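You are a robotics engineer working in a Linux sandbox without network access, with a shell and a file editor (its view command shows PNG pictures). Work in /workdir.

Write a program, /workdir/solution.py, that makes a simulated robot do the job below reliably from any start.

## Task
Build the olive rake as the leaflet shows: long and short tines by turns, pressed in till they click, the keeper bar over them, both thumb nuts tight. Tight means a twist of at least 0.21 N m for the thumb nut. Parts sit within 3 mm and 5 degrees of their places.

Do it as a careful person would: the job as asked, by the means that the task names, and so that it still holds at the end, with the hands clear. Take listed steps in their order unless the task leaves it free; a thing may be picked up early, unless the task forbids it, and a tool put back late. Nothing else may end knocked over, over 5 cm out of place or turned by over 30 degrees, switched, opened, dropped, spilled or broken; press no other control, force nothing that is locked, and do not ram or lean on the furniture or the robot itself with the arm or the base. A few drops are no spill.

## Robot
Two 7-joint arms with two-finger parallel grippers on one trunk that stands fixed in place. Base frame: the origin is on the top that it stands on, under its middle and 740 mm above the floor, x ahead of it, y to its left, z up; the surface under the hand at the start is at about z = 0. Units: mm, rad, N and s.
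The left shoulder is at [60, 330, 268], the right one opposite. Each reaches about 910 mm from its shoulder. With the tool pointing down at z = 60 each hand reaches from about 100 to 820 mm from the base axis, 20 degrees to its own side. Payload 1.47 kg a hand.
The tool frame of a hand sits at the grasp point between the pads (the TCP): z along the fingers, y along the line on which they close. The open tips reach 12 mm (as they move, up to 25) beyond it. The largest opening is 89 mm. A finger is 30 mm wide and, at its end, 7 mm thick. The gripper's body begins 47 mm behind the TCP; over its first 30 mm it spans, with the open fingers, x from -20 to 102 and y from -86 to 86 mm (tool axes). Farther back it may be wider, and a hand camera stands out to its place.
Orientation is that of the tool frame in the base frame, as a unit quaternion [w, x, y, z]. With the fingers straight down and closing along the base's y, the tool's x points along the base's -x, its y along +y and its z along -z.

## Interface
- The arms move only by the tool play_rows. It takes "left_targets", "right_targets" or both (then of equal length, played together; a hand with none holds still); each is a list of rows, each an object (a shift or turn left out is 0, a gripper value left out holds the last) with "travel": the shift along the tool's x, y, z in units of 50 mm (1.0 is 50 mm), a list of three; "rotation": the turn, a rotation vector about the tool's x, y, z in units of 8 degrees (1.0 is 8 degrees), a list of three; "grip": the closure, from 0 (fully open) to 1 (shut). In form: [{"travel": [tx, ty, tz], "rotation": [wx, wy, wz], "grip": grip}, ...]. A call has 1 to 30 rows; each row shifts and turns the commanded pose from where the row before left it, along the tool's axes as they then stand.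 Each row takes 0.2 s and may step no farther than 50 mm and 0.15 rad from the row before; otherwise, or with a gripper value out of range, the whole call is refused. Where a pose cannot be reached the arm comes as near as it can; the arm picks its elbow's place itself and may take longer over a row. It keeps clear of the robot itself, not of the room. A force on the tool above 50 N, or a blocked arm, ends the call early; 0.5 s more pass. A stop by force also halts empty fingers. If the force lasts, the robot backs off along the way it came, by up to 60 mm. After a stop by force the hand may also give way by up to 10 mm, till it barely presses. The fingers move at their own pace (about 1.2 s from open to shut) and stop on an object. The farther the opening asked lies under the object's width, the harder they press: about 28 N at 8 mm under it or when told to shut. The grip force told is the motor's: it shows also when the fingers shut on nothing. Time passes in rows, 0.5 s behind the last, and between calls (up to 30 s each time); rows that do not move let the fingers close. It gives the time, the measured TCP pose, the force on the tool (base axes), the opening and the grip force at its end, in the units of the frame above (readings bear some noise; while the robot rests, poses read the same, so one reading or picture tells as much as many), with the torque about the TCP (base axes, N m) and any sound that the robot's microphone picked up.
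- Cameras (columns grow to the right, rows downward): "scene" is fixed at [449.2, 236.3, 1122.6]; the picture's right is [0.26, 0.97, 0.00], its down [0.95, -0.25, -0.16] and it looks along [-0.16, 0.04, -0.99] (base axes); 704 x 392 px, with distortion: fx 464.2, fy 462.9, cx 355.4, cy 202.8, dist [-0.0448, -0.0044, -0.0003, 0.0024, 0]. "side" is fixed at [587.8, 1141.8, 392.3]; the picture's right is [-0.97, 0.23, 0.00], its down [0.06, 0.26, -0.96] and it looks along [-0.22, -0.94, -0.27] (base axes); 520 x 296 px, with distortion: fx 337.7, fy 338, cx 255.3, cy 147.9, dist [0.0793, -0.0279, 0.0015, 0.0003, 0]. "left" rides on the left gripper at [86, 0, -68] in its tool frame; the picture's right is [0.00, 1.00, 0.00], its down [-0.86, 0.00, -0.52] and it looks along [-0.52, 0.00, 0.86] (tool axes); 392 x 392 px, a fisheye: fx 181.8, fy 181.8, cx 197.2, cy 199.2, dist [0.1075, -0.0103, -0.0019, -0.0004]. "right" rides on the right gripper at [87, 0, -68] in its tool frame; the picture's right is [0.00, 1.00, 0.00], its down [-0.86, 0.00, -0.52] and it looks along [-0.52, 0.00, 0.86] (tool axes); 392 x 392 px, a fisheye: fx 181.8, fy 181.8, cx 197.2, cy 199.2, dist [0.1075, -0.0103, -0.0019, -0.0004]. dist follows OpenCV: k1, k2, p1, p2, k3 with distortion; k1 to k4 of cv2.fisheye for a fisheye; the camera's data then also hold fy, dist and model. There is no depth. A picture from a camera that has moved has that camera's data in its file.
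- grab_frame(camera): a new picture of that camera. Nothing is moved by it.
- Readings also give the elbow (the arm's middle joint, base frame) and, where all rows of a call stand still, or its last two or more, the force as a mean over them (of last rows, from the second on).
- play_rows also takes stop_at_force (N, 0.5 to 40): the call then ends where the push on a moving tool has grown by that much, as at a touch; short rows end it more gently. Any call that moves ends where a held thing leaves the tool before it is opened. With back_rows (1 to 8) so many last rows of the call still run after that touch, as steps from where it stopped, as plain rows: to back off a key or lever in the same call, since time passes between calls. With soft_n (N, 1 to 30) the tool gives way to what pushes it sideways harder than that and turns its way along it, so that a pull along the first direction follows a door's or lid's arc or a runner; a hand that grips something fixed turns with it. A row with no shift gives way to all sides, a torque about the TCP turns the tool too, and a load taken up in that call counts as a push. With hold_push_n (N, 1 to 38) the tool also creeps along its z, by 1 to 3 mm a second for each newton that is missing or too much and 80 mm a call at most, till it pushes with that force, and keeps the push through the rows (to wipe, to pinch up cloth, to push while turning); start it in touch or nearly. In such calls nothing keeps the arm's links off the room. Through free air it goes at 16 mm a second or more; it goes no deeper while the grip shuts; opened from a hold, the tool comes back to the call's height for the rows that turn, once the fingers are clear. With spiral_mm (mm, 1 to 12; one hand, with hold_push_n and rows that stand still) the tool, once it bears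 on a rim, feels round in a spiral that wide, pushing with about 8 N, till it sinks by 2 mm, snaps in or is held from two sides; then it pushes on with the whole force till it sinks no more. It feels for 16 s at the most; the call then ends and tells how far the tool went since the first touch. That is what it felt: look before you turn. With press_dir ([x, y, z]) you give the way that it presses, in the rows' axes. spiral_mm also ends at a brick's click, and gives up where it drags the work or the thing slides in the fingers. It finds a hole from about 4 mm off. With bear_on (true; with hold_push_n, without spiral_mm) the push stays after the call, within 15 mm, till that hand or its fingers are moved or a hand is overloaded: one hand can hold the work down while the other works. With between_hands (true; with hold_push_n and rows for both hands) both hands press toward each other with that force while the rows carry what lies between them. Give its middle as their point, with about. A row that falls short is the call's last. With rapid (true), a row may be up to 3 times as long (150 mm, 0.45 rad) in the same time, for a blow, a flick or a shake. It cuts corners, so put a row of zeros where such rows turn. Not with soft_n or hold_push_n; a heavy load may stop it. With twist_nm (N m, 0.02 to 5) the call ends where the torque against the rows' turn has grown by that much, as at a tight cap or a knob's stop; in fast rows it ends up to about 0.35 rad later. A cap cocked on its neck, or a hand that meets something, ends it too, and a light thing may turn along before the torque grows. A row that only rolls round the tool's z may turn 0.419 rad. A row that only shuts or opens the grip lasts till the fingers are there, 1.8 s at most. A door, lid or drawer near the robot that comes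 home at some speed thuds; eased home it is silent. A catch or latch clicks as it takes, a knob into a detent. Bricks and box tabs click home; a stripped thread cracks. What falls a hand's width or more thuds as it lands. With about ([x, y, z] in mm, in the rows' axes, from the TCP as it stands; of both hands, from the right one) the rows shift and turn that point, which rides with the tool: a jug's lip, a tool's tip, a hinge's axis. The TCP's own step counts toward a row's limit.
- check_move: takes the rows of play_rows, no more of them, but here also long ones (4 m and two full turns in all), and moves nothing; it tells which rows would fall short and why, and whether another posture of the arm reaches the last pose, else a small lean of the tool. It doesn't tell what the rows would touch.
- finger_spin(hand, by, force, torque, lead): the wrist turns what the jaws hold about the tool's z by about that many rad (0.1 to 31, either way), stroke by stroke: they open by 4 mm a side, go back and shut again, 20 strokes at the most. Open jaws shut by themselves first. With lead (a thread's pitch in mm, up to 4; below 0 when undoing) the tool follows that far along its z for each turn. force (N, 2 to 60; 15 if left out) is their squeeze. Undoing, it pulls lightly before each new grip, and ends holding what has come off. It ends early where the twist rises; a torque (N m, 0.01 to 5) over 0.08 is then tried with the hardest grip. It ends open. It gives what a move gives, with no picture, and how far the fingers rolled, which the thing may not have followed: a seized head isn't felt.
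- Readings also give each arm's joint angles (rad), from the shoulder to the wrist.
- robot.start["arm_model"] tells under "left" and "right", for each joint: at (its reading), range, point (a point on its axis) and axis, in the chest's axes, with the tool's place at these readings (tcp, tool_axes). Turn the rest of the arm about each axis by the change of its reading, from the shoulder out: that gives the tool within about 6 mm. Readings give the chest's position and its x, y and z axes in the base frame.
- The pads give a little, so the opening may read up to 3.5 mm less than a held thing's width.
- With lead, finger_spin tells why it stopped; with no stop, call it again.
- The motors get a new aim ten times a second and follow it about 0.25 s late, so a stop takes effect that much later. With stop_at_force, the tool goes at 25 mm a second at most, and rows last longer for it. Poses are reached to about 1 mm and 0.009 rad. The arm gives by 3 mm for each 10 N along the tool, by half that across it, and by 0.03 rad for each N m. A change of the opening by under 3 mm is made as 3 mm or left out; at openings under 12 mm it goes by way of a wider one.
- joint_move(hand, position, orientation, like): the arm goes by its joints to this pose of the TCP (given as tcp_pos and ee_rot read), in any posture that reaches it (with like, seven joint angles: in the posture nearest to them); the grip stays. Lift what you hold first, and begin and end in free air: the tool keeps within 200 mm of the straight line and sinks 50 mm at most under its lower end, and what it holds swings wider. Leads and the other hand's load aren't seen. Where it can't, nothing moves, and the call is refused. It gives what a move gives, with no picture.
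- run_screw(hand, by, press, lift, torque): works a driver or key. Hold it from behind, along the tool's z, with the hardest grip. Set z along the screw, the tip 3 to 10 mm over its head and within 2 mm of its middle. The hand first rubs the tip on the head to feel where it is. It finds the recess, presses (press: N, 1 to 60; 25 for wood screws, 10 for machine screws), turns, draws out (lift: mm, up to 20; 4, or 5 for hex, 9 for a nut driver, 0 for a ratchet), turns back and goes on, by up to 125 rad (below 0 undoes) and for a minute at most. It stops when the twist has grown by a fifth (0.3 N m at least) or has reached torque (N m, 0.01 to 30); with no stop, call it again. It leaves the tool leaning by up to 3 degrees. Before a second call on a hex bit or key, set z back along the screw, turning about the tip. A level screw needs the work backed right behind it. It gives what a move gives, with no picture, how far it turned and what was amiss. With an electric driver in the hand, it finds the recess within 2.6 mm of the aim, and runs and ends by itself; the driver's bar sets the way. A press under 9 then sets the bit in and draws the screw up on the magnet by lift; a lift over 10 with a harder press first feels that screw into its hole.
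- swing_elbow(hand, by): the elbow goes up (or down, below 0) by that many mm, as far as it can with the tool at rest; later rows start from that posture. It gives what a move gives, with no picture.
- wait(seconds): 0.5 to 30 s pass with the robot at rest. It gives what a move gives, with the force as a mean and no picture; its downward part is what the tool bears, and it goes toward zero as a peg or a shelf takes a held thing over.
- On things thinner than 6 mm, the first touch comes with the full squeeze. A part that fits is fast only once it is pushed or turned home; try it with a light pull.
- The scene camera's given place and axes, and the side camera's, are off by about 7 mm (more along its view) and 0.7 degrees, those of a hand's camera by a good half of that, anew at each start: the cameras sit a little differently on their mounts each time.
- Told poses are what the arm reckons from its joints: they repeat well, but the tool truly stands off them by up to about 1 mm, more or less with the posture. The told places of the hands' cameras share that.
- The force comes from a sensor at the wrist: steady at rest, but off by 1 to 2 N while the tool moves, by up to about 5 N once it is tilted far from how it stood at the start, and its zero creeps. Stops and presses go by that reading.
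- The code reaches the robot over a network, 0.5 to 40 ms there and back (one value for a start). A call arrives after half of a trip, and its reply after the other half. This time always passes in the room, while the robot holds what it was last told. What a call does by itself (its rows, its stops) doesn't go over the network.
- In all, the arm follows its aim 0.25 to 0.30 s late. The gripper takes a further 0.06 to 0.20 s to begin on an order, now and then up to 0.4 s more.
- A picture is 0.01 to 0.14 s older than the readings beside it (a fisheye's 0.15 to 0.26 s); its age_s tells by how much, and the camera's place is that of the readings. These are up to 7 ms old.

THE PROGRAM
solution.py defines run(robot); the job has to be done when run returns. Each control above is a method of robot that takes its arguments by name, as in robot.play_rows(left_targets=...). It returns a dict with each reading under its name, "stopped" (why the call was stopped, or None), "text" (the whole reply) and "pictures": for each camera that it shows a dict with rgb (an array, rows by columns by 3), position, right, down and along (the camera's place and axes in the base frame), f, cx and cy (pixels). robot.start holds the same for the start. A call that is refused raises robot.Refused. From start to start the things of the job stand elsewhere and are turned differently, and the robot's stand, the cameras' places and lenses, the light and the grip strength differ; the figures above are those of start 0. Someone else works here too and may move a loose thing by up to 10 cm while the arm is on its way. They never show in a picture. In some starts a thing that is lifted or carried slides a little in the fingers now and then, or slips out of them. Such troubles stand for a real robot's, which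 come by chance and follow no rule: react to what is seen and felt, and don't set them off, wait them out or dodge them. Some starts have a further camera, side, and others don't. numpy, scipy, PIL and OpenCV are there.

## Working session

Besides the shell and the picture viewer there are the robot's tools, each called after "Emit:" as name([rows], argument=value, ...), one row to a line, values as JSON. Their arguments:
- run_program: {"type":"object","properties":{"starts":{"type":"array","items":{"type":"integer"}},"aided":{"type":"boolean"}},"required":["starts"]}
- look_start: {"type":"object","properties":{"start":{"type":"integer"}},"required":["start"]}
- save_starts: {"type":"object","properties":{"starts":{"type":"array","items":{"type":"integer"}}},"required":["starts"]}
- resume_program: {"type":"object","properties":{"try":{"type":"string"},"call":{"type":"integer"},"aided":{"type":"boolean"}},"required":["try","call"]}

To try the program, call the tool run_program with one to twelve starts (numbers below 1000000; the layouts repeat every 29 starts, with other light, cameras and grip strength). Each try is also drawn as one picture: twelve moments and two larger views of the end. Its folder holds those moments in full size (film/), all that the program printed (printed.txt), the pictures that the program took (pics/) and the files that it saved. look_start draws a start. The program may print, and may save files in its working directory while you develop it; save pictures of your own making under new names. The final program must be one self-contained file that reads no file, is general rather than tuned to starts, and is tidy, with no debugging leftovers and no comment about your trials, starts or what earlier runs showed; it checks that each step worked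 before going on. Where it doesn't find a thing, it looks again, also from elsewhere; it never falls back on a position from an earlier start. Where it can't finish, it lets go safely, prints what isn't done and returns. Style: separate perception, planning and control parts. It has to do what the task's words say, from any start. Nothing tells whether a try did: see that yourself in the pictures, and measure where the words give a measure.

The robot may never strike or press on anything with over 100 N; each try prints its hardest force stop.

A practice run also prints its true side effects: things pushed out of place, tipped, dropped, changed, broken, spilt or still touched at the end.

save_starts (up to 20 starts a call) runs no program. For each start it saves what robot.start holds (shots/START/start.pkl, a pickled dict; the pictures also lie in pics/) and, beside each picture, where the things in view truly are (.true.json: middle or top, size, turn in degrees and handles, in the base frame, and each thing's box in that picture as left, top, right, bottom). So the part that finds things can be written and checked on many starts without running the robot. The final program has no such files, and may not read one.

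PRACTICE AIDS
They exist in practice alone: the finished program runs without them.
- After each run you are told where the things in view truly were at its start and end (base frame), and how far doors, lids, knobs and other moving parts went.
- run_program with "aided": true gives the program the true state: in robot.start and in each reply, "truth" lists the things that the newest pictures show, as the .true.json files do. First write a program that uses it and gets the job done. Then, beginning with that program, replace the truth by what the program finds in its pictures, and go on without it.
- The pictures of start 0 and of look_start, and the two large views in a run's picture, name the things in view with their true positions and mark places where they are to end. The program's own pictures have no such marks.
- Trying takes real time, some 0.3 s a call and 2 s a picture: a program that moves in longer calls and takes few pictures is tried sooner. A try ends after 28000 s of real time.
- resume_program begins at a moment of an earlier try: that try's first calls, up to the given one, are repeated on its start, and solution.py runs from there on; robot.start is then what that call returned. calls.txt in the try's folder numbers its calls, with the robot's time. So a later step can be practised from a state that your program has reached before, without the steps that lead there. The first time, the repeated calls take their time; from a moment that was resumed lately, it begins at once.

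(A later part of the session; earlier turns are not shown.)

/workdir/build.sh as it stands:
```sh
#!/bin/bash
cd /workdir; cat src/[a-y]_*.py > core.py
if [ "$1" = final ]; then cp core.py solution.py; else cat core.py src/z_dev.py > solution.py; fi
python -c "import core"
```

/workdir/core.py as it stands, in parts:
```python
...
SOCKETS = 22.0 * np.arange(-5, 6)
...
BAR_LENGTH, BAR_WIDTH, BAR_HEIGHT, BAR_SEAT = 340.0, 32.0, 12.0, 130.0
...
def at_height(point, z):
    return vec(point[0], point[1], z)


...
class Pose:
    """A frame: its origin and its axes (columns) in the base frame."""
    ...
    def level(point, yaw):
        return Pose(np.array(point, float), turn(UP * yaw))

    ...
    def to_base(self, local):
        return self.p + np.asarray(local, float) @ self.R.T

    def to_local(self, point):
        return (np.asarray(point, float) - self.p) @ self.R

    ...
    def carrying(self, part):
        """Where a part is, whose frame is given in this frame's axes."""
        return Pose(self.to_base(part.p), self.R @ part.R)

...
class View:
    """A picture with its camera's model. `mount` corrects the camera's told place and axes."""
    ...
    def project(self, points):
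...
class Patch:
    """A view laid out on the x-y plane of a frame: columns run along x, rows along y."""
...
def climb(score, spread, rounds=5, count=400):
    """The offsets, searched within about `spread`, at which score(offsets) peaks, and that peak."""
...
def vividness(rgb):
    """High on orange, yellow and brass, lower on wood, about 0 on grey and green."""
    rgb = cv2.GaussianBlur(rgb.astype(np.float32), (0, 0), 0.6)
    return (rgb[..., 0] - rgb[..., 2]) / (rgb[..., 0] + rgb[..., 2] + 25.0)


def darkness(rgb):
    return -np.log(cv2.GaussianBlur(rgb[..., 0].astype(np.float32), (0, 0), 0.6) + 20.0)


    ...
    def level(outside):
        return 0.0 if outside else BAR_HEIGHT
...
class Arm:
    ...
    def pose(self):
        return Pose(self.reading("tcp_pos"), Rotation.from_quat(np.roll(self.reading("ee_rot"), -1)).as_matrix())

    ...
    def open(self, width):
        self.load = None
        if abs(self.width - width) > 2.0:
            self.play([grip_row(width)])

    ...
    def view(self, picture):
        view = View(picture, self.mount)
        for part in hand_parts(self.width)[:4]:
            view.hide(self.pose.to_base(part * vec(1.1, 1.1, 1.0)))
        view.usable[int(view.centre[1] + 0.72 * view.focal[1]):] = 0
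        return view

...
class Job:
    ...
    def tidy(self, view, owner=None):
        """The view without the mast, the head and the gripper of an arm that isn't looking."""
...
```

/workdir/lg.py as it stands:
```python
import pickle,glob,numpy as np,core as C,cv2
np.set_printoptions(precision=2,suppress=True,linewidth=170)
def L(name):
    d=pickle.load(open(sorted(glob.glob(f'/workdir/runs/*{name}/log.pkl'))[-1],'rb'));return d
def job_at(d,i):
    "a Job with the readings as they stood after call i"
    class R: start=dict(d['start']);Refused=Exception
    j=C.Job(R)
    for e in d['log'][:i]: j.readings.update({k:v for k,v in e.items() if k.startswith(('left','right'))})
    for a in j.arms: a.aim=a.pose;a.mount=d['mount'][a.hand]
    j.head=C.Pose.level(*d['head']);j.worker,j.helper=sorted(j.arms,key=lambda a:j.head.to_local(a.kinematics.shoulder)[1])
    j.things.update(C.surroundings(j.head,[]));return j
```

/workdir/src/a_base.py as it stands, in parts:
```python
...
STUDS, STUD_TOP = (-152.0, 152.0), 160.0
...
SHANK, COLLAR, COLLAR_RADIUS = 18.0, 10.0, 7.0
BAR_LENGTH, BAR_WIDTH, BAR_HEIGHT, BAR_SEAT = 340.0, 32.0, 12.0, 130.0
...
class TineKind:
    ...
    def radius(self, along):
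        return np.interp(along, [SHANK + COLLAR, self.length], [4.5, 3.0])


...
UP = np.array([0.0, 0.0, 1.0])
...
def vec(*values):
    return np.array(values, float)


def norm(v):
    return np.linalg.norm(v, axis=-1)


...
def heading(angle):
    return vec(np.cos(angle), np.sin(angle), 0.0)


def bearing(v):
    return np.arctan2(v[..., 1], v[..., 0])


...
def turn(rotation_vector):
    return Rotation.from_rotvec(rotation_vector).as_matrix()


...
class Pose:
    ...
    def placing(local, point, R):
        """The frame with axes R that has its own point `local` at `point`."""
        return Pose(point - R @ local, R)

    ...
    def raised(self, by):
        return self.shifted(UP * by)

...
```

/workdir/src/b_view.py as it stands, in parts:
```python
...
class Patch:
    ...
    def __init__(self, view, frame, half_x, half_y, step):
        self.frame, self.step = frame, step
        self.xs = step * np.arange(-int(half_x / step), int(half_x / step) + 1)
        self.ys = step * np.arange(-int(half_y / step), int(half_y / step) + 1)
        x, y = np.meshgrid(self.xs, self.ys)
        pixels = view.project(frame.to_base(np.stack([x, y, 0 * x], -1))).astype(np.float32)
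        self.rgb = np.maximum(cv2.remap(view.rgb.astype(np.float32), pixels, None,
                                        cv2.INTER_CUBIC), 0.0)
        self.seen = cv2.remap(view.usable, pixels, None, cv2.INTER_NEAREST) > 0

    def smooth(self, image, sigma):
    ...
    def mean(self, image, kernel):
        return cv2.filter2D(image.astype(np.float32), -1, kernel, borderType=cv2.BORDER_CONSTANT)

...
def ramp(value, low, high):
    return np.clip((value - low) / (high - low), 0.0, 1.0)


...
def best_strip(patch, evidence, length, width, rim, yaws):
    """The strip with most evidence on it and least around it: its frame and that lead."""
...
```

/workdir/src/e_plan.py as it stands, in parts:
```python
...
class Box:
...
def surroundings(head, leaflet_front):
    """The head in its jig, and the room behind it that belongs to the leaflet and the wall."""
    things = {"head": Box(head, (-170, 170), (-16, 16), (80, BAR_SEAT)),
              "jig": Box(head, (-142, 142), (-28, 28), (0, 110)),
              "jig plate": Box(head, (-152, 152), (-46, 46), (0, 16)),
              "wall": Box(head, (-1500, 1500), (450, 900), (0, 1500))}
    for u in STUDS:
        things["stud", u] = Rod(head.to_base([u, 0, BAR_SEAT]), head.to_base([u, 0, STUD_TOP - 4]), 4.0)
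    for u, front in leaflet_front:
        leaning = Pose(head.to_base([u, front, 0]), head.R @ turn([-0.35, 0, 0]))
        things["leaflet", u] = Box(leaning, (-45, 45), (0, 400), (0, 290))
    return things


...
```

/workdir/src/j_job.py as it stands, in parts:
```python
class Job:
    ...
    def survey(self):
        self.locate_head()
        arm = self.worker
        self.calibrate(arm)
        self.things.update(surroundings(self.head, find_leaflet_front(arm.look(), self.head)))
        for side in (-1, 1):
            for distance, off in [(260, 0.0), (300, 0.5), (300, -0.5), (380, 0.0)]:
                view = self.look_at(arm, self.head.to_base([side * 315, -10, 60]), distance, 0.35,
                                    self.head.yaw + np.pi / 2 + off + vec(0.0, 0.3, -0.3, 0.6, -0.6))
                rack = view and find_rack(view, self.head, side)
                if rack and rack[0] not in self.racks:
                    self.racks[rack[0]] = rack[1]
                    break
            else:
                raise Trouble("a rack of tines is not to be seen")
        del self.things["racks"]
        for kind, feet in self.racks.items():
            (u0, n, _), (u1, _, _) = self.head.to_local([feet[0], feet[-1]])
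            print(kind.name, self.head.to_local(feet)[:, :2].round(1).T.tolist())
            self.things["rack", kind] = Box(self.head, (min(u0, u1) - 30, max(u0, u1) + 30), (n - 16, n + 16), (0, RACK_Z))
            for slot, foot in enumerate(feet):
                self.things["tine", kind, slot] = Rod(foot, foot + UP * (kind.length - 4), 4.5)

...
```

```bash
cd /workdir; cat > t5.py <<'E'
from lg import *
ims=[]
for nm in ['021_start3','021_start6','021_start8']:
    d=L(nm);H=C.Pose.level(*d['head']);seen={};k=0
    for i,e in enumerate(d['log']):
        if e['call']=='grab_frame' and i>60:
            cam,p=list(e['pictures'].items())[0]
            if cam!='scene' and k<3: ims.append(p['rgb'][:,:,::-1])
            k+=1
            for t in e['truth']:
                if 'tine' in t['name']: seen[tuple(np.round(t['centre'],-1))]=t
    print(nm)
    for t in seen.values():
        if t['centre'][2]<60: print('  ',t['name'],H.to_local(t['centre']).round(),'yaw',round(t['yaw']-np.degrees(H.yaw))%360,'tilt',t.get('tilt'))
print(t)
cv2.imwrite('v/out.png',cv2.resize(np.vstack([np.hstack(ims[i:i+3]) for i in (0,3,6)]),None,fx=1.3,fy=1.3,interpolation=cv2.INTER_CUBIC))
d=L('021_start5');H=C.Pose.level(*d['head']);e=d['log'][-1];print(e['kw'],H.to_local(e['right_tcp_pos']),e['clock']-d['log'][-2]['clock'],H.to_local([224,-169,13]))
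print([round(e['clock']-p['clock'],1) for p,e in zip(d['log'],d['log'][1:]) if 'carry_tine' in e['stack'] and e['call']=='play_rows' and 'go' in e['stack']],[e['kw'] for e in d['log'] if 'carry_tine' in e['stack'] and 'go' in e['stack']])
E
python t5.py
```

```text
021_start3
   long tine [144. -86.  15.] yaw 55 tilt 82
   long tine [-227.   -1.   35.] yaw 279 tilt 93
   long tine [   7. -114.    5.] yaw 254 tilt 92
   long tine [ 18. -31.  17.] yaw 114 tilt 92
   long tine [-110.  -83.    5.] yaw 72 tilt 92
   long tine [-199. -136.   12.] yaw 15 tilt 85
021_start6
   short tine [170.  60.   6.] yaw 163 tilt 93
   short tine [-31. -33.  18.] yaw 100 tilt 93
   short tine [177. -95.   5.] yaw 50 tilt 93
   short tine [156. -65.   5.] yaw 97 tilt 93
   short tine [177.  13.   6.] yaw 340 tilt 93
021_start8
   long tine [-206.  -95.    5.] yaw 52 tilt 92
   long tine [-46. -45.  17.] yaw 118 tilt 92
   long tine [-212.  384.    5.] yaw 206 tilt 92
   long tine [  31. -126.    5.] yaw 119 tilt 92
   long tine [-215.   49.   23.] yaw 11 tilt 106
{'name': 'short tine', 'centre': [571.0, -388.0, 69.0], 'size': [14.0, 14.0, 113.0], 'yaw': -45.0, 'tilt': 0, 'foot_top_z': [12.0, 125.0]}
{'right_targets': 20} [-39.04 -45.29 289.8 ] 2.8999999999999773 [ -21.94 -102.2    13.  ]
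[2.6, 2.7, 3.4, 3.8, 4.2, 2.9] [{'right_targets': 10}, {'right_targets': 11}, {'right_targets': 14}, {'right_targets': 16}, {'right_targets': 18}, {'right_targets': 20}]
```

View /workdir/v/out.png

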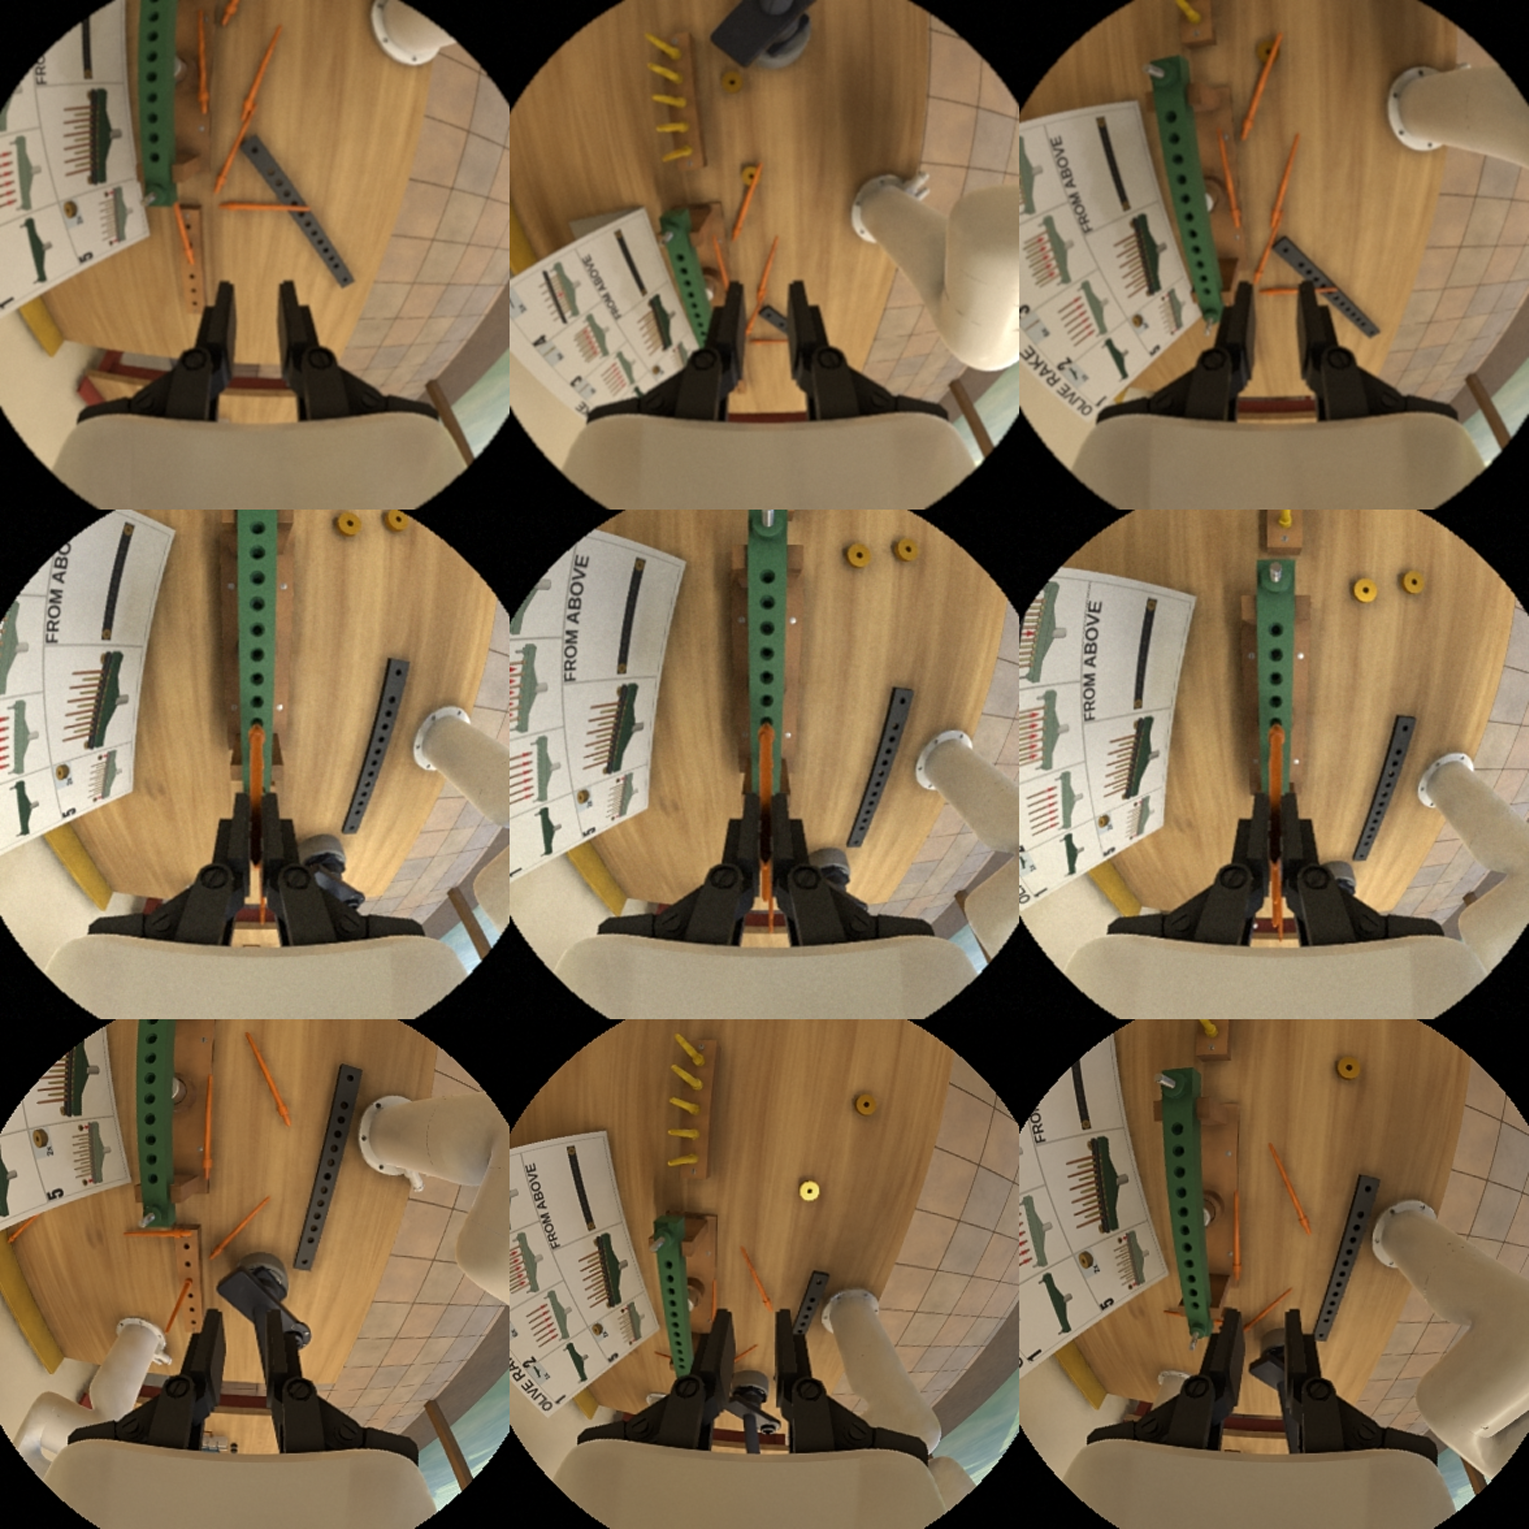

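```bash
cd /workdir; cat > t6.py <<'E'
from lg import *
d=L('021_start3');H=C.Pose.level(*d['head'])
es=[(i,e) for i,e in enumerate(d['log']) if e['call']=='grab_frame' and i>60 and 'scene' not in e['pictures']]
ims=[]
for k,(c,hx,hy,z) in [(3,([7,-114],90,40,5)),(6,([-320,-10],120,30,30)),(2,([0,-30],170,50,12))]:
    i,e=es[k];p=list(e['pictures'].values())[0];v=C.View(p,d['mount']['left'])
    P=C.Patch(v,C.Pose(H.to_base([*c,z]),H.R),hx,hy,0.25)
    im=P.rgb[::-1,:,::-1].clip(0,255).astype(np.uint8)
    o=np.zeros((im.shape[0],1400,3),np.uint8);o[:,:im.shape[1]]=im[:,:1400];ims.append(o)
cv2.imwrite('v/out.png',np.vstack(ims))
E
python t6.py
```

```text
(no output)
```

View /workdir/v/out.png

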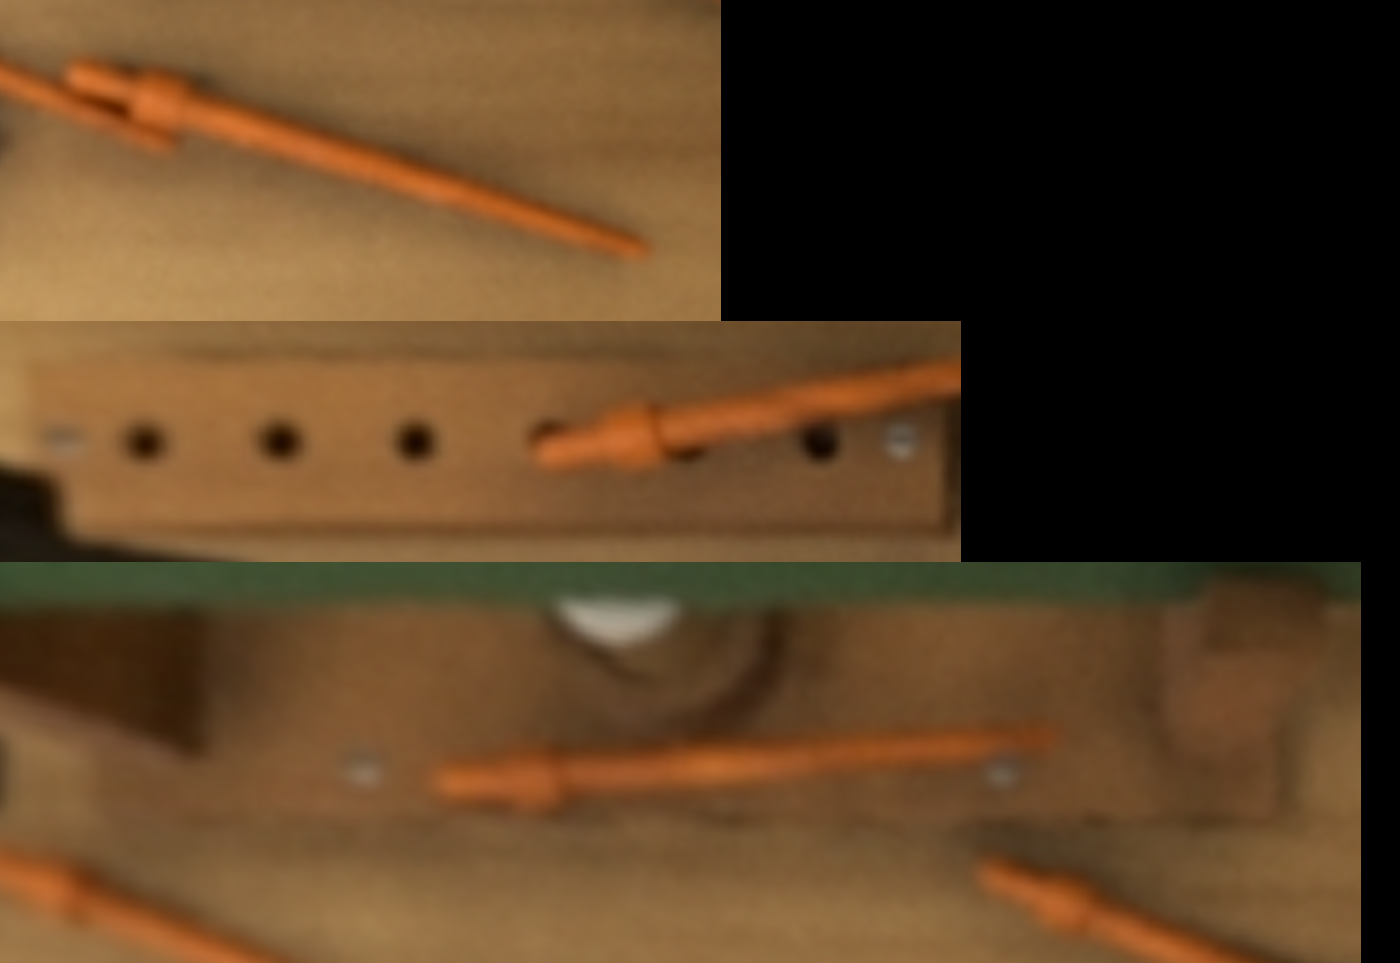

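```bash
cd /workdir; cat > t6.py <<'E'
from lg import *
ims=[]
d=L('021_start3');H=C.Pose.level(*d['head'])
es=[(i,e) for i,e in enumerate(d['log']) if e['call']=='grab_frame' and i>60 and 'scene' not in e['pictures']]
boxes=[((-150,150),(-45,45),(0,12)),((120,140),(-27,27),(12,108)),((-140,-120),(-27,27),(12,108)),((-435,-205),(-32,12),(0,30)),((212,408),(-32,12),(0,30))]
for k in (1,0,5):
    i,e=es[k];p=list(e['pictures'].values())[0];v=C.View(p,d['mount']['left'])
    S=5;im=cv2.resize(p['rgb'][:,:,::-1],None,fx=S,fy=S,interpolation=cv2.INTER_CUBIC)
    def line(P): 
        q=(v.project(H.to_base(P))+.5)*S;cv2.polylines(im,[q.astype(np.int32)],False,(255,255,0),1)
    import itertools
    for b in boxes:
        cs=list(itertools.product(*b))
        for a,c in itertools.combinations(cs,2):
            if sum(x!=y for x,y in zip(a,c))==1 and (a[1]<0 or c[1]<0): line(np.linspace(a,c,10))
    for z in (12,24): line([[30*np.cos(t),30*np.sin(t),z] for t in np.linspace(3,6.4,20)])
    c=((v.project(H.to_base([[0,90,-90][0 if k==9 else (1 if k!=0 else 2)],-20,30]))+.5)*S).astype(int)
    ims.append(im[max(0,c[1]-450):max(0,c[1]-450)+900,max(0,c[0]-250):max(0,c[0]-250)+500])
cv2.imwrite('v/out.png',np.hstack(ims))
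E
python t6.py
```

```text
(no output)
```

View /workdir/v/out.png

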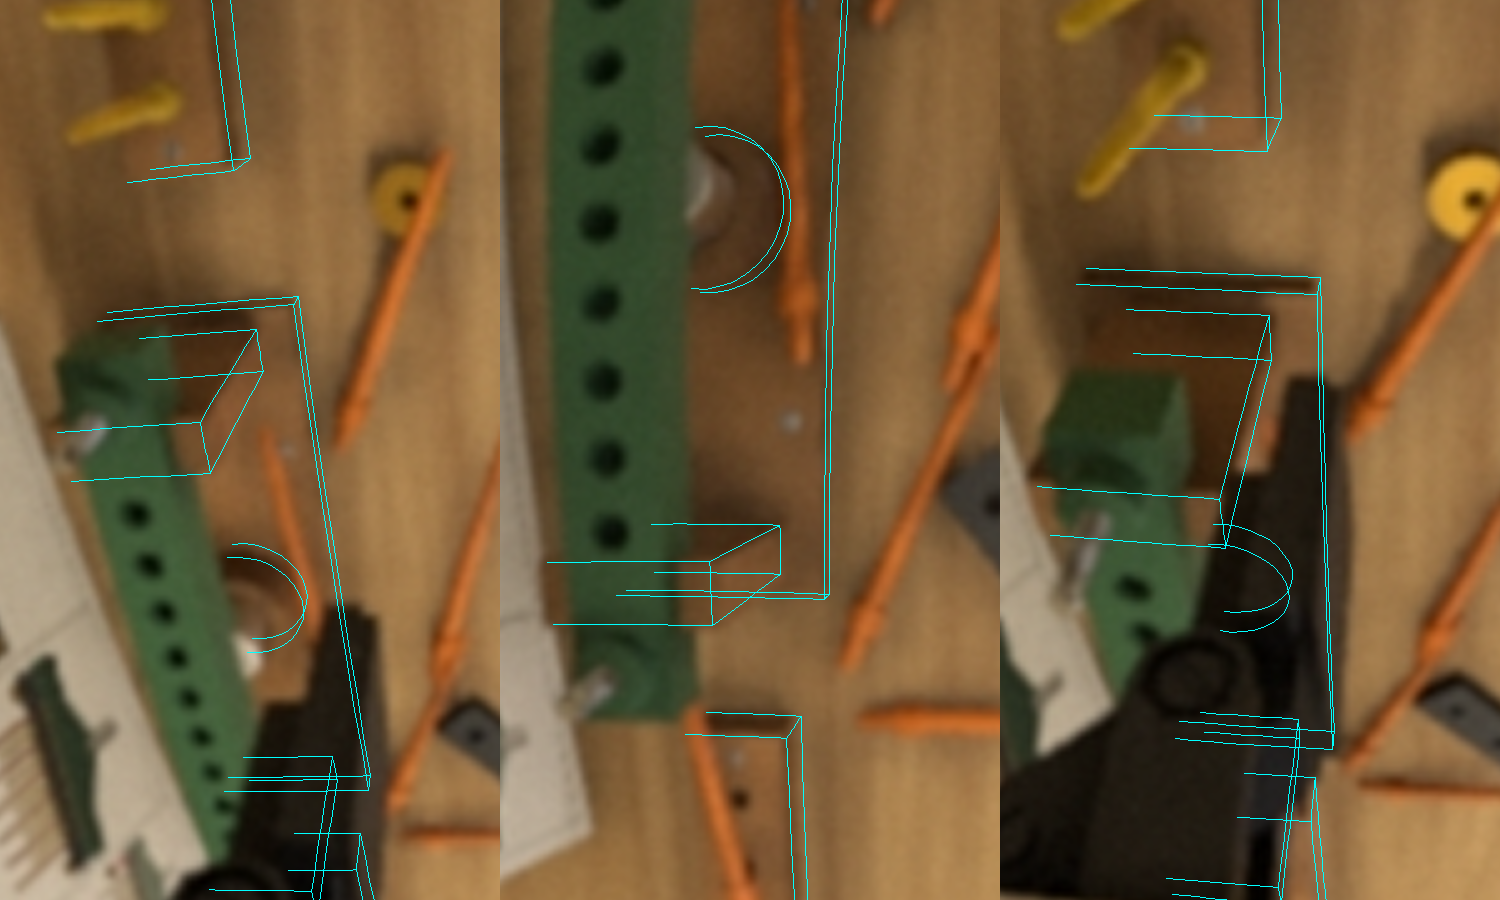

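```bash
cd /workdir; python - <<'E'
p='src/a_base.py';s=open(p).read()
s=s.replace('''        return np.interp(along, [SHANK + COLLAR, self.length], [4.5, 3.0])
''','''        body = np.interp(along, [SHANK + COLLAR, self.length], [4.5, 3.0])
        return np.where((along > SHANK) & (along < SHANK + COLLAR), COLLAR_RADIUS, body)
''')
open(p,'w').write(s)
p='src/e_plan.py';s=open(p).read()
s=s.replace('''    things = {"head": Box(head, (-170, 170), (-16, 16), (80, BAR_SEAT)),
              "jig": Box(head, (-142, 142), (-28, 28), (0, 110)),
              "jig plate": Box(head, (-152, 152), (-46, 46), (0, 16)),
              "wall": Box(head, (-1500, 1500), (450, 900), (0, 1500))}
    for u in STUDS:
''','''    things = {"head": Box(head, (-170, 170), (-16, 16), (80, BAR_SEAT)),
              "head's neck": Box(head, (-116, 116), (-16, 16), (0, 80)),
              "jig plate": Box(head, (-150, 150), (-45, 45), (0, 12)),
              "jig ring": Box(head, (-26, 26), (-28, 28), (0, 30)),
              "wall": Box(head, (-1500, 1500), (450, 900), (0, 1500))}
    for u in STUDS:
        things["jig post", u] = Box(head, np.sign(u) * vec(115, 141), (-28, 28), (0, 110))
''')
open(p,'w').write(s)
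p='src/j_job.py';s=open(p).read()
s=s.replace("(n - 16, n + 16)","(n - 22, n + 22)")
open(p,'w').write(s)
E
cat > src/d_tine.py <<'E'
def tine_likeness(view):
    """From 0 on wood and on all that is duller, to 1 on a tine's colour."""
    vivid = vividness(view.rgb)
    wood = np.percentile(vivid[view.usable > 0], 75)
    return ramp(vivid, wood, wood + 0.45 * (1 - wood))


class TineTemplate:
    """A tine's silhouette in one view, to be tried at places near a given one."""

    def __init__(self, view, kind, tine, upto=None):
        self.view, self.image = view, tine_likeness(view)
        sight = (tine.p - view.position) / norm(tine.p - view.position)
        slope = min(np.tan(np.arccos(abs(sight @ tine.R[:, 2]))), 5.0)
        self.along = np.arange(-6.0 - 10.0 / slope, upto or kind.length + 10.0, 2.5)
        self.across = np.arange(-12.0, 12.1, 1.5)
        sections = np.arange(0.5, kind.length, 1.0)
        ahead = np.maximum(abs(self.along[:, None, None] - sections) - 0.5, 0.0) * slope
        inside = (kind.radius(sections) - np.hypot(ahead, self.across[:, None])).max(-1)
        self.shape = cv2.GaussianBlur(ramp(inside, -1.0, 1.0), (0, 0), 0.7).ravel()

    def match(self, feet, axes):
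        """The correlation, from -1 to 1, for tines with these feet and axes (N x 3 each)."""
        middles = feet[:, None] + self.along[:, None] * axes[:, None]
        side = np.cross(axes[:, None], middles - self.view.position)
        points = middles[:, :, None] + self.across[:, None] * (side / norm(side)[..., None])[:, :, None]
        pixels = self.view.project(points.reshape(len(feet), -1, 3)).astype(np.float32)
        values = cv2.remap(self.image, pixels, None, cv2.INTER_LINEAR)
        seen = cv2.remap(self.view.usable, pixels, None, cv2.INTER_NEAREST) > 0
        share = seen.mean(1)
        a, b = ((x - (x * seen).mean(1, keepdims=True) / (share[:, None] + 1e-6)) * seen
                for x in (values, self.shape))
        return (a * b).mean(1) / (np.sqrt((a * a).mean(1) * (b * b).mean(1)) + 2e-3) * ramp(share, 0.2, 0.6)


def lying(middle, yaw, slope, kind):
    """The frame of a tine (z from its foot to its tip, y level) that lies about its middle."""
    R = turn(UP * yaw) @ turn([0.0, np.pi / 2 - slope, 0.0])
    return Pose.placing(UP * kind.length / 2, middle, R)


def find_fallen_tine(view, around, half_x, half_y, kind):
    """The rough frame of a tine that lies about, whichever way round, and a score from 0 to 1."""
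    patch = Patch(view, around.raised(8.0), half_x, half_y, 2.5)
    evidence = cv2.remap(tine_likeness(view), patch.pixels, None, cv2.INTER_LINEAR) * patch.seen
    frame, score = best_strip(patch, evidence, 0.9 * kind.length, 7.0, 15.0, np.radians(np.arange(0, 180, 3.0)))
    return lying(frame.p, frame.yaw, 0.0, kind), score


def fit_fallen_tine(views, rough, kind):
    """The frame of a tine near the rough one from views taken apart, and the fit."""
    middle, yaw = rough.to_base(UP * kind.length / 2), bearing(rough.R[:, 2])
    sight = (views[0].position - middle) / (views[0].position - middle)[2]
    results = []
    for end in (0.0, np.pi):
        templates = [TineTemplate(view, kind, lying(middle, yaw + end, 0.0, kind)) for view in views]

        def unpack(trials):
            along, across, rise, swing, slope = trials.T[..., None]
            axes = np.cos(swing + end) * heading(yaw) + np.sin(swing + end) * heading(yaw + np.pi / 2)
            axes = np.cos(slope) * axes + np.sin(slope) * UP
            middles = middle + along * heading(yaw) + across * heading(yaw + np.pi / 2) + (rise + 14.0) * sight
            return middles - axes * kind.length / 2, axes

        best, fit = climb(lambda trials: np.mean([t.match(*unpack(trials)) for t in templates], 0),
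                          [16.0, 5.0, 20.0, 0.08, 0.35], rounds=9)
        foot, axis = (values[0] for values in unpack(best[None]))
        results.append((lying(foot + axis * kind.length / 2, bearing(axis), best[4], kind), fit))
    return max(results, key=lambda result: result[1])


def fit_held_tine(view, pose, foot, kind):
    """Where the foot of a tine is, in tool axes, that may have swung about the pads; and the fit."""
    pads = vec(foot[0], 0.0, 12.0)
    swings = np.radians(np.arange(-25.0, 25.0, 0.1))
    axes = -np.column_stack([np.sin(swings), 0 * swings, np.cos(swings)])
    feet = pads - (foot[2] - pads[2]) * axes
    tine = Pose(pose.to_base(foot), pose.R @ turn([np.pi, 0, 0]))
    fits = TineTemplate(view, kind, tine, 60.0).match(pose.to_base(feet), axes @ pose.R.T)
    return feet[np.argmax(fits)], fits.max()


E
python - <<'E'
p='/workdir/src/b_view.py';s=open(p).read()
s=s.replace('''        pixels = view.project(frame.to_base(np.stack([x, y, 0 * x], -1))).astype(np.float32)
        self.rgb = np.maximum(cv2.remap(view.rgb.astype(np.float32), pixels, None,
                                        cv2.INTER_CUBIC), 0.0)
        self.seen = cv2.remap(view.usable, pixels, None, cv2.INTER_NEAREST) > 0
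''','''        self.pixels = view.project(frame.to_base(np.stack([x, y, 0 * x], -1))).astype(np.float32)
        self.rgb = np.maximum(cv2.remap(view.rgb.astype(np.float32), self.pixels, None,
                                        cv2.INTER_CUBIC), 0.0)
        self.seen = cv2.remap(view.usable, self.pixels, None, cv2.INTER_NEAREST) > 0
''')
open(p,'w').write(s)
E
./build.sh; cat > t7.py <<'E'
from lg import *
import time
for nm in ['016_start58','016_start59','016_start60','016_start62','020_start87','020_start88','020_start89','020_start91','021_start5','021_start6']:
    d=L(nm);k=0;out=[]
    for i,e in enumerate(d['log']):
        if e['call']=='grab_frame' and 'carry_tine' in e['stack'] and k<6:
            hand,p=list(e['pictures'].items())[0]
            j=job_at(d,i);arm=j.worker
            v=C.View(p,arm.mount)
            f,fit=C.fit_held_tine(v,arm.pose,C.vec(0,0,148),C.LONG);out.append((round(f[0],1),round(fit,2)))
            k+=1
    print(nm,np.array(out).T)
E
python t7.py
```

```text
016_start58 [[-0.9  -0.9  -1.9  -1.2  -0.7  -3.1 ]
 [ 0.94  0.93  0.94  0.95  0.94  0.92]]
016_start59 [[-2.6  -3.6  -3.1  -2.4  -2.1  -2.1 ]
 [ 0.9   0.93  0.93  0.93  0.93  0.92]]
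016_start60 [[-0.9  -1.4  -1.9  -2.1  -1.7  -2.1 ]
 [ 0.93  0.93  0.94  0.93  0.95  0.94]]
016_start62 [[-2.4  -2.1  -1.9  -2.4 ]
 [ 0.92  0.89  0.91  0.92]]
020_start87 [[-2.4  -2.1  -3.8  -3.8  -3.3  -4.  ]
 [ 0.94  0.91  0.94  0.94  0.93  0.92]]
020_start88 [[-3.3  -2.6  -2.4  -2.8  -2.1  -2.4 ]
 [ 0.94  0.94  0.93  0.94  0.93  0.93]]
020_start89 [[-1.7  -1.9  -2.1  -2.1  -2.1  -1.4 ]
 [ 0.94  0.95  0.95  0.95  0.92  0.95]]
020_start91 [[-1.2  -2.8  -3.1  -3.6  -1.7  -2.1 ]
 [ 0.94  0.95  0.93  0.95  0.94  0.95]]
021_start5 [[-3.3  -3.1  -3.1  -2.8  -2.1 ]
 [ 0.96  0.93  0.96  0.93  0.94]]
021_start6 [[-1.4  -2.1  -0.9  -1.9  -3.3  -1.2 ]
 [ 0.93  0.91  0.92  0.93  0.93  0.9 ]]
```

```bash
cd /workdir; python - <<'E'
p='src/d_tine.py';s=open(p).read()
s=s.replace('''    def __init__(self, view, kind, tine, upto=None):
        self.view, self.image = view, tine_likeness(view)
''','''    def __init__(self, view, image, kind, tine, upto=None):
        self.view, self.image = view, image
''')
s=s.replace("[TineTemplate(view, kind, lying(middle, yaw + end, 0.0, kind)) for view in views]","[TineTemplate(view, tine_likeness(view), kind, lying(middle, yaw + end, 0.0, kind)) for view in views]")
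s=s.replace("TineTemplate(view, kind, tine, 60.0)","TineTemplate(view, vividness(view.rgb), kind, tine, 60.0)")
open(p,'w').write(s)
E
./build.sh; python t7.py | tr -d '\n' | sed 's/]]/]]\n/g'; cat > t8.py <<'E'
from lg import *
import time
for nm in ['021_start3','021_start6','021_start8']:
    d=L(nm);H=C.Pose.level(*d['head']);seen={};views=[]
    es=[(i,e) for i,e in enumerate(d['log']) if e['call']=='grab_frame' and ('look_at' in e['stack'] or 'look_from_afar' in e['stack']) and 'survey' not in e['stack']]
    for i,e in es:
        cam,p=list(e['pictures'].items())[0];j=job_at(d,i)
        v=j.tidy(C.View(p)) if cam=='scene' else j.tidy(j.worker.view(p),j.worker)
        views.append(v)
        for t in e['truth']:
            if 'tine' in t['name'] and t['centre'][2]<60: seen[tuple(np.round(t['centre'],-1))]=t
    print(nm,len(views))
    for t in seen.values():
        kind=C.LONG if 'long' in t['name'] else C.SHORT;c=np.array(t['centre'])
        def vis(v):
            q=v.project(c).round().astype(int);return 0<=q[0]<392 and 0<=q[1]<392 and v.usable[max(0,q[1]-12):q[1]+12,max(0,q[0]-12):q[0]+12].min()>0
        vs=sorted([v for v in views[:-1] if vis(v)],key=lambda v:C.norm(v.position-c))
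        if len(vs)<2: print('  unseen',H.to_local(c).round());continue
        t0=time.time()
        # rough within 25 mm of the truth, as others lie near by
        P=C.Patch(vs[0],C.Pose.level(C.at_height(c,8),0),110,110,2.5)
        rough,sc=C.find_fallen_tine(vs[0],C.Pose.level(C.at_height(c,0),0),85,85,kind)
        f,fit=C.fit_fallen_tine(vs[:3],rough,kind)
        m=f.to_base(C.UP*kind.length/2)
        ds=C.find_fallen_tine(views[-1],C.Pose.level(C.at_height(c,0),0),85,85,kind)
        print('  ',H.to_local(c).round(),'tilt',t['tilt'],'| rough',round(sc,2),(rough.to_base(C.UP*kind.length/2)-c).round(),'| fit',round(fit,2),(m-c).round(1),round(np.degrees(np.arccos(f.R[2,2])),1),'| scene',round(ds[1],2),(ds[0].to_base(C.UP*kind.length/2)-c).round(),round(time.time()-t0,1))
E
python t8.py
```

```text
016_start58 [[ 0.9   0.7   0.2   0.7   1.9  -1.2 ] [ 0.93  0.93  0.93  0.93  0.92  0.91]]
016_start59 [[-0.2  -1.2  -0.9  -0.5   0.    0.  ] [ 0.92  0.94  0.94  0.94  0.94  0.94]]
016_start60 [[1.2  0.5  0.2  0.   0.7  0.  ] [0.93 0.94 0.94 0.92 0.95 0.94]]
016_start62 [[-0.7  -0.7   0.   -0.5 ] [ 0.92  0.89  0.91  0.92]]
020_start87 [[ 0.2   0.5  -1.9  -2.1  -1.2  -2.1 ] [ 0.94  0.93  0.94  0.94  0.95  0.91]]
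020_start88 [[-0.7  -0.7   0.   -1.2  -0.2   0.  ] [ 0.94  0.95  0.94  0.95  0.94  0.94]]
020_start89 [[ 0.5   0.2   0.    0.   -0.2   0.5 ] [ 0.93  0.94  0.94  0.94  0.92  0.94]]
020_start91 [[ 0.7  -0.9  -1.4  -1.4   0.5  -0.2 ] [ 0.94  0.95  0.92  0.94  0.94  0.95]]
021_start5 [[-1.7  -1.2  -1.2  -1.2   0.2 ] [ 0.94  0.94  0.95  0.92  0.94]]
021_start6 [[ 0.2   0.    0.9   0.2  -0.7   0.9 ] [ 0.94  0.93  0.93  0.94  0.94  0.92]]
021_start3 9
   [144. -86.  15.] tilt 82 | rough 0.73 [-2. -2. -7.] | fit 0.78 [ 2.8 -0.4 -2.7] 98.3 | scene 0.63 [-5.  2. -7.] 2.3
  unseen [-227.   -1.   35.]
   [   7. -114.    5.] tilt 92 | rough 0.74 [0. 0. 3.] | fit 0.84 [-0.3 -0.7 -1. ] 96.1 | scene 0.52 [-2.  2.  3.] 2.3
   [ 18. -31.  17.] tilt 92 | rough 0.69 [-2. -8. -9.] | fit 0.84 [-8.9 -0.4 24.9] 51.0 | scene 0.49 [ 5. 10. -9.] 1.6
   [-110.  -83.    5.] tilt 92 | rough 0.77 [-2. -2.  3.] | fit 0.78 [13.8  4.5  1.3] 33.4 | scene 0.5 [-2.  0.  3.] 2.3
   [-199. -136.   12.] tilt 85 | rough 0.74 [ 8. -8. -4.] | fit 0.91 [-0.3 -1.2 -2. ] 84.9 | scene 0.55 [ 5. -2. -4.] 2.3
021_start6 9
  unseen [170.  60.   6.]
   [-31. -33.  18.] tilt 93 | rough 0.59 [  2.   2. -10.] | fit 0.84 [-1.2  1.2  4.9] 92.2 | scene 0.22 [ 12.  -2. -10.] 1.2
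   [177. -95.   5.] tilt 93 | rough 0.59 [10. 35.  3.] | fit 0.84 [ 7.2 35.7  6.2] 82.2 | scene 0.47 [22. 48.  3.] 1.8
   [156. -65.   5.] tilt 93 | rough 0.59 [2. 0. 3.] | fit 0.84 [0.7 0.  6.3] 82.7 | scene 0.47 [15. 12.  3.] 1.9
  unseen [177.  13.   6.]
021_start8 9
  unseen [-206.  -95.    5.]
   [-46. -45.  17.] tilt 92 | rough 0.74 [-5. 10. -9.] | fit 0.87 [  0.6   4.1 -14.1] 108.5 | scene 0.52 [-30.  12.  -9.] 2.4
   [-212.  384.    5.] tilt 92 | rough 0.0 [-85. -85.   3.] | fit 0.31 [-126.1  -84.8   34.3] 126.6 | scene 0.6 [-10.  30.   3.] 2.3
   [  31. -126.    5.] tilt 92 | rough 0.86 [-2.  2.  3.] | fit 0.95 [1.  0.9 0.5] 90.7 | scene 0.57 [-18.   0.   3.] 2.2
  unseen [-215.   49.   23.]
```

```bash
cd /workdir; cat > t9.py <<'E'
from lg import *
ims=[]
for nm in ['020_start87','020_start89','020_start91']:
    d=L(nm)
    for i,e in enumerate(d['log']):
        if e['call']=='grab_frame' and ('take_bar' in e['stack'][:3] or 'set_bar' in e['stack'][:3]):
            p=list(e['pictures'].values())[0]
            ims.append(cv2.resize(p['rgb'][0:330,147:247,::-1],None,fx=2,fy=2,interpolation=cv2.INTER_CUBIC))
cv2.imwrite('v/out.png',np.hstack(ims))
E
python t9.py
```

```text
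(no output)
```

View /workdir/v/out.png

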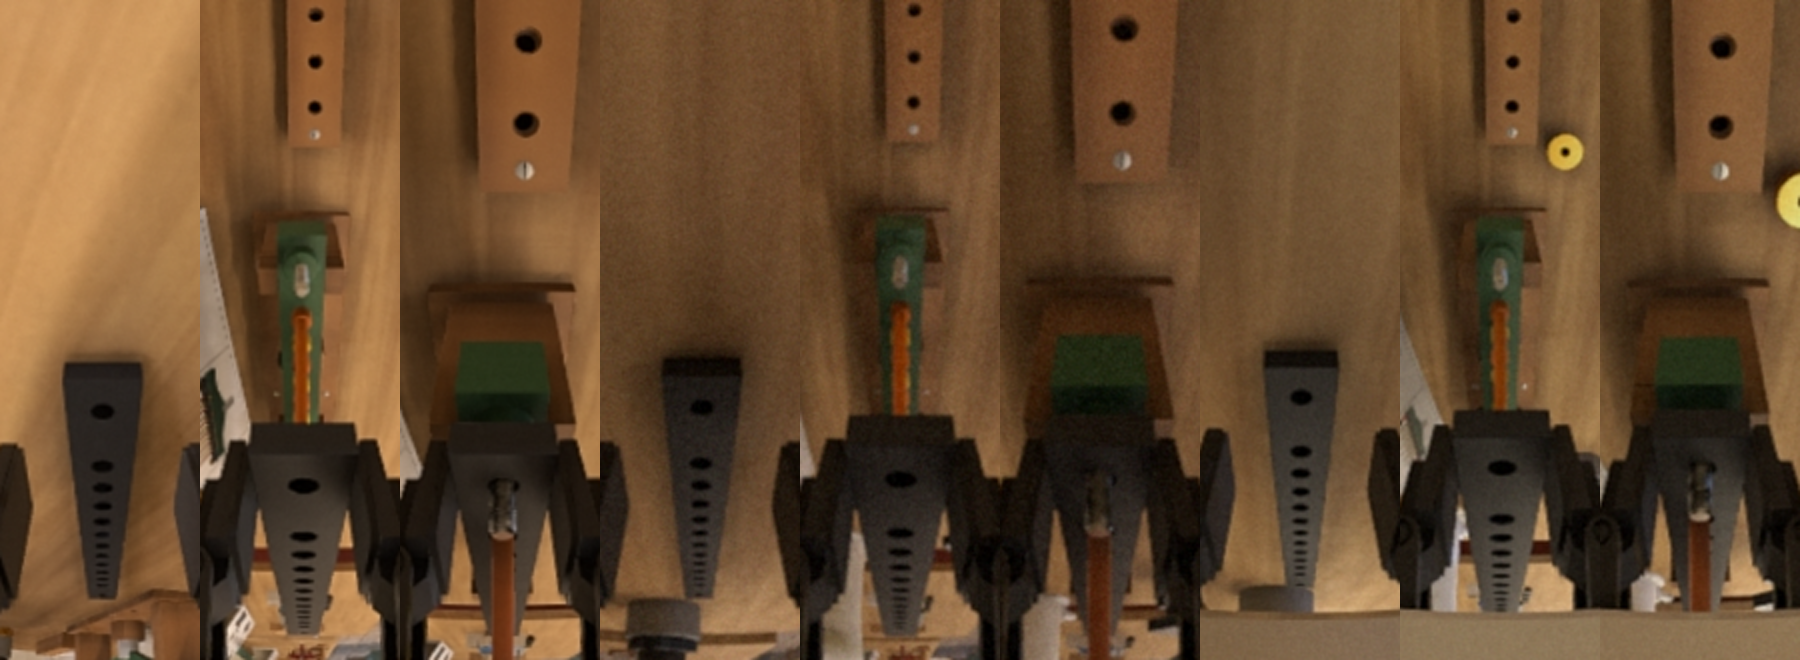

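```bash
cd /workdir; cat > t9.py <<'E'
from lg import *
from core import *
def fit_held_bar(view, bar, grip, r=4.8):
    us, ns = np.meshgrid(np.arange(-60.0, 164.0, 1.0), np.arange(-9.0, 9.1, 1.5))
    holes = np.r_[SOCKETS, STUDS]
    shape = ramp(r - np.hypot(abs(us[..., None] - holes).min(-1), ns), -1.2, 1.2).ravel()
    face = np.stack([us, ns, 0 * us + BAR_HEIGHT], -1).reshape(-1, 3)
    weights = 1 / norm(bar.to_base(face) - view.position) ** 3; weights/=weights.sum()
    image = darkness(view.rgb)
    def frames(trials):
        R = turn(trials[:, 2:3] * vec(0, 1, 0))
        return grip + trials[:, :1] * vec(1, 0, 0) + trials[:, 1:2] * UP - R @ grip, R
    def score(trials):
        origin, R = frames(trials)
        pixels = view.project(bar.to_base(origin[:, None] + face @ R.transpose(0, 2, 1))).astype(np.float32)
        a, b = (x - (x @ weights)[..., None] for x in (cv2.remap(image, pixels, None, cv2.INTER_LINEAR), shape))
        return (a * b) @ weights / np.sqrt((a * a) @ weights * ((b * b) @ weights) + 1e-9)
    return climb(score, [8, 6, 0.1], rounds=8)
for nm,hp,tl in [('020_start87',[-143.6,0,68.9],14.99),('020_start89',[-142.9,0,68.],14.68),('020_start91',[-143.2,0,68.9],15.23)]:
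    d=L(nm)
    for i,e in enumerate(d['log']):
        if e['call']=='grab_frame' and 'set_bar' in e['stack'][:3] and 'take_bar' not in e['stack']:
            j=job_at(d,i);arm=j.worker;p=list(e['pictures'].values())[0];v=View(p,arm.mount)
            held=Pose(np.array(hp),turn([0,np.radians(tl),0])@turn([np.pi,0,0]))
            bar=arm.pose.carrying(held)
            tr=[t for t in e['truth'] if 'bar' in t['name']]
            for r in (4.3,4.8,5.5):
                o,f=fit_held_bar(v,bar,vec(150,0,6),r);print(nm,r,o[:2],np.degrees(o[2]).round(2),round(f,2),bar.to_local(tr[0]['centre']) if tr else '',tr[0]['tilt'] if tr else '')
            break
E
python t9.py
```

```text
020_start87 4.3 [-23.99   1.92] -1.3 0.03 [ 0.98 -0.64  5.78] 0
020_start87 4.8 [-16.51   0.74] -4.16 0.01 [ 0.98 -0.64  5.78] 0
020_start87 5.5 [-17.61  -5.23] -1.43 0.2 [ 0.98 -0.64  5.78] 0
020_start89 4.3 [-38.02   4.4 ] -3.06 0.14 [1.69 0.19 6.32] 0
020_start89 4.8 [-32.87   0.1 ] -4.15 0.19 [1.69 0.19 6.32] 0
020_start89 5.5 [-20.65  -3.14] -0.55 -0.06 [1.69 0.19 6.32] 0
020_start91 4.3 [-19.38   9.12] -6.44 0.43 [-0.2  -0.45  6.  ] 0
020_start91 4.8 [-38.56   4.32] -5.21 0.08 [-0.2  -0.45  6.  ] 0
020_start91 5.5 [-37.62   3.49] -2.11 0.37 [-0.2  -0.45  6.  ] 0
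```

```bash
cd /workdir; cat > t10.py <<'E'
from lg import *
from core import *
ims=[]
for nm,hp,tl in [('020_start87',[-143.6,0,68.9],14.99),('020_start89',[-142.9,0,68.],14.68),('020_start91',[-143.2,0,68.9],15.23)]:
    d=L(nm)
    for i,e in enumerate(d['log']):
        if e['call']=='grab_frame' and 'set_bar' in e['stack'][:3] and 'take_bar' not in e['stack']:
            j=job_at(d,i);arm=j.worker;p=list(e['pictures'].values())[0];v=View(p,arm.mount)
            held=Pose(np.array(hp),turn([0,np.radians(tl),0])@turn([np.pi,0,0]))
            bar=arm.pose.carrying(held)
            S=6;im=cv2.resize((255*(p['rgb'][:,:,::-1]/255.)**.6).astype(np.uint8),None,fx=S,fy=S,interpolation=cv2.INTER_CUBIC)
            def line(P): cv2.polylines(im,[((v.project(bar.to_base(P))+.5)*S).astype(np.int32)],False,(255,255,0),1)
            for u in np.r_[SOCKETS,STUDS]: line([[u+5*np.cos(t),5*np.sin(t),12] for t in np.linspace(-1.57,1.57,12)])
            for z in (0,12): line(np.linspace([170,-16,z],[170,16,z],5))
            for n in (-16,16): line(np.linspace([170,n,12],[-170,n,12],30))
            ims.append(im[195*S:330*S,157*S:237*S]);break
cv2.imwrite('v/out.png',np.hstack(ims))
E
python t10.py
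```

```text
(no output)
```

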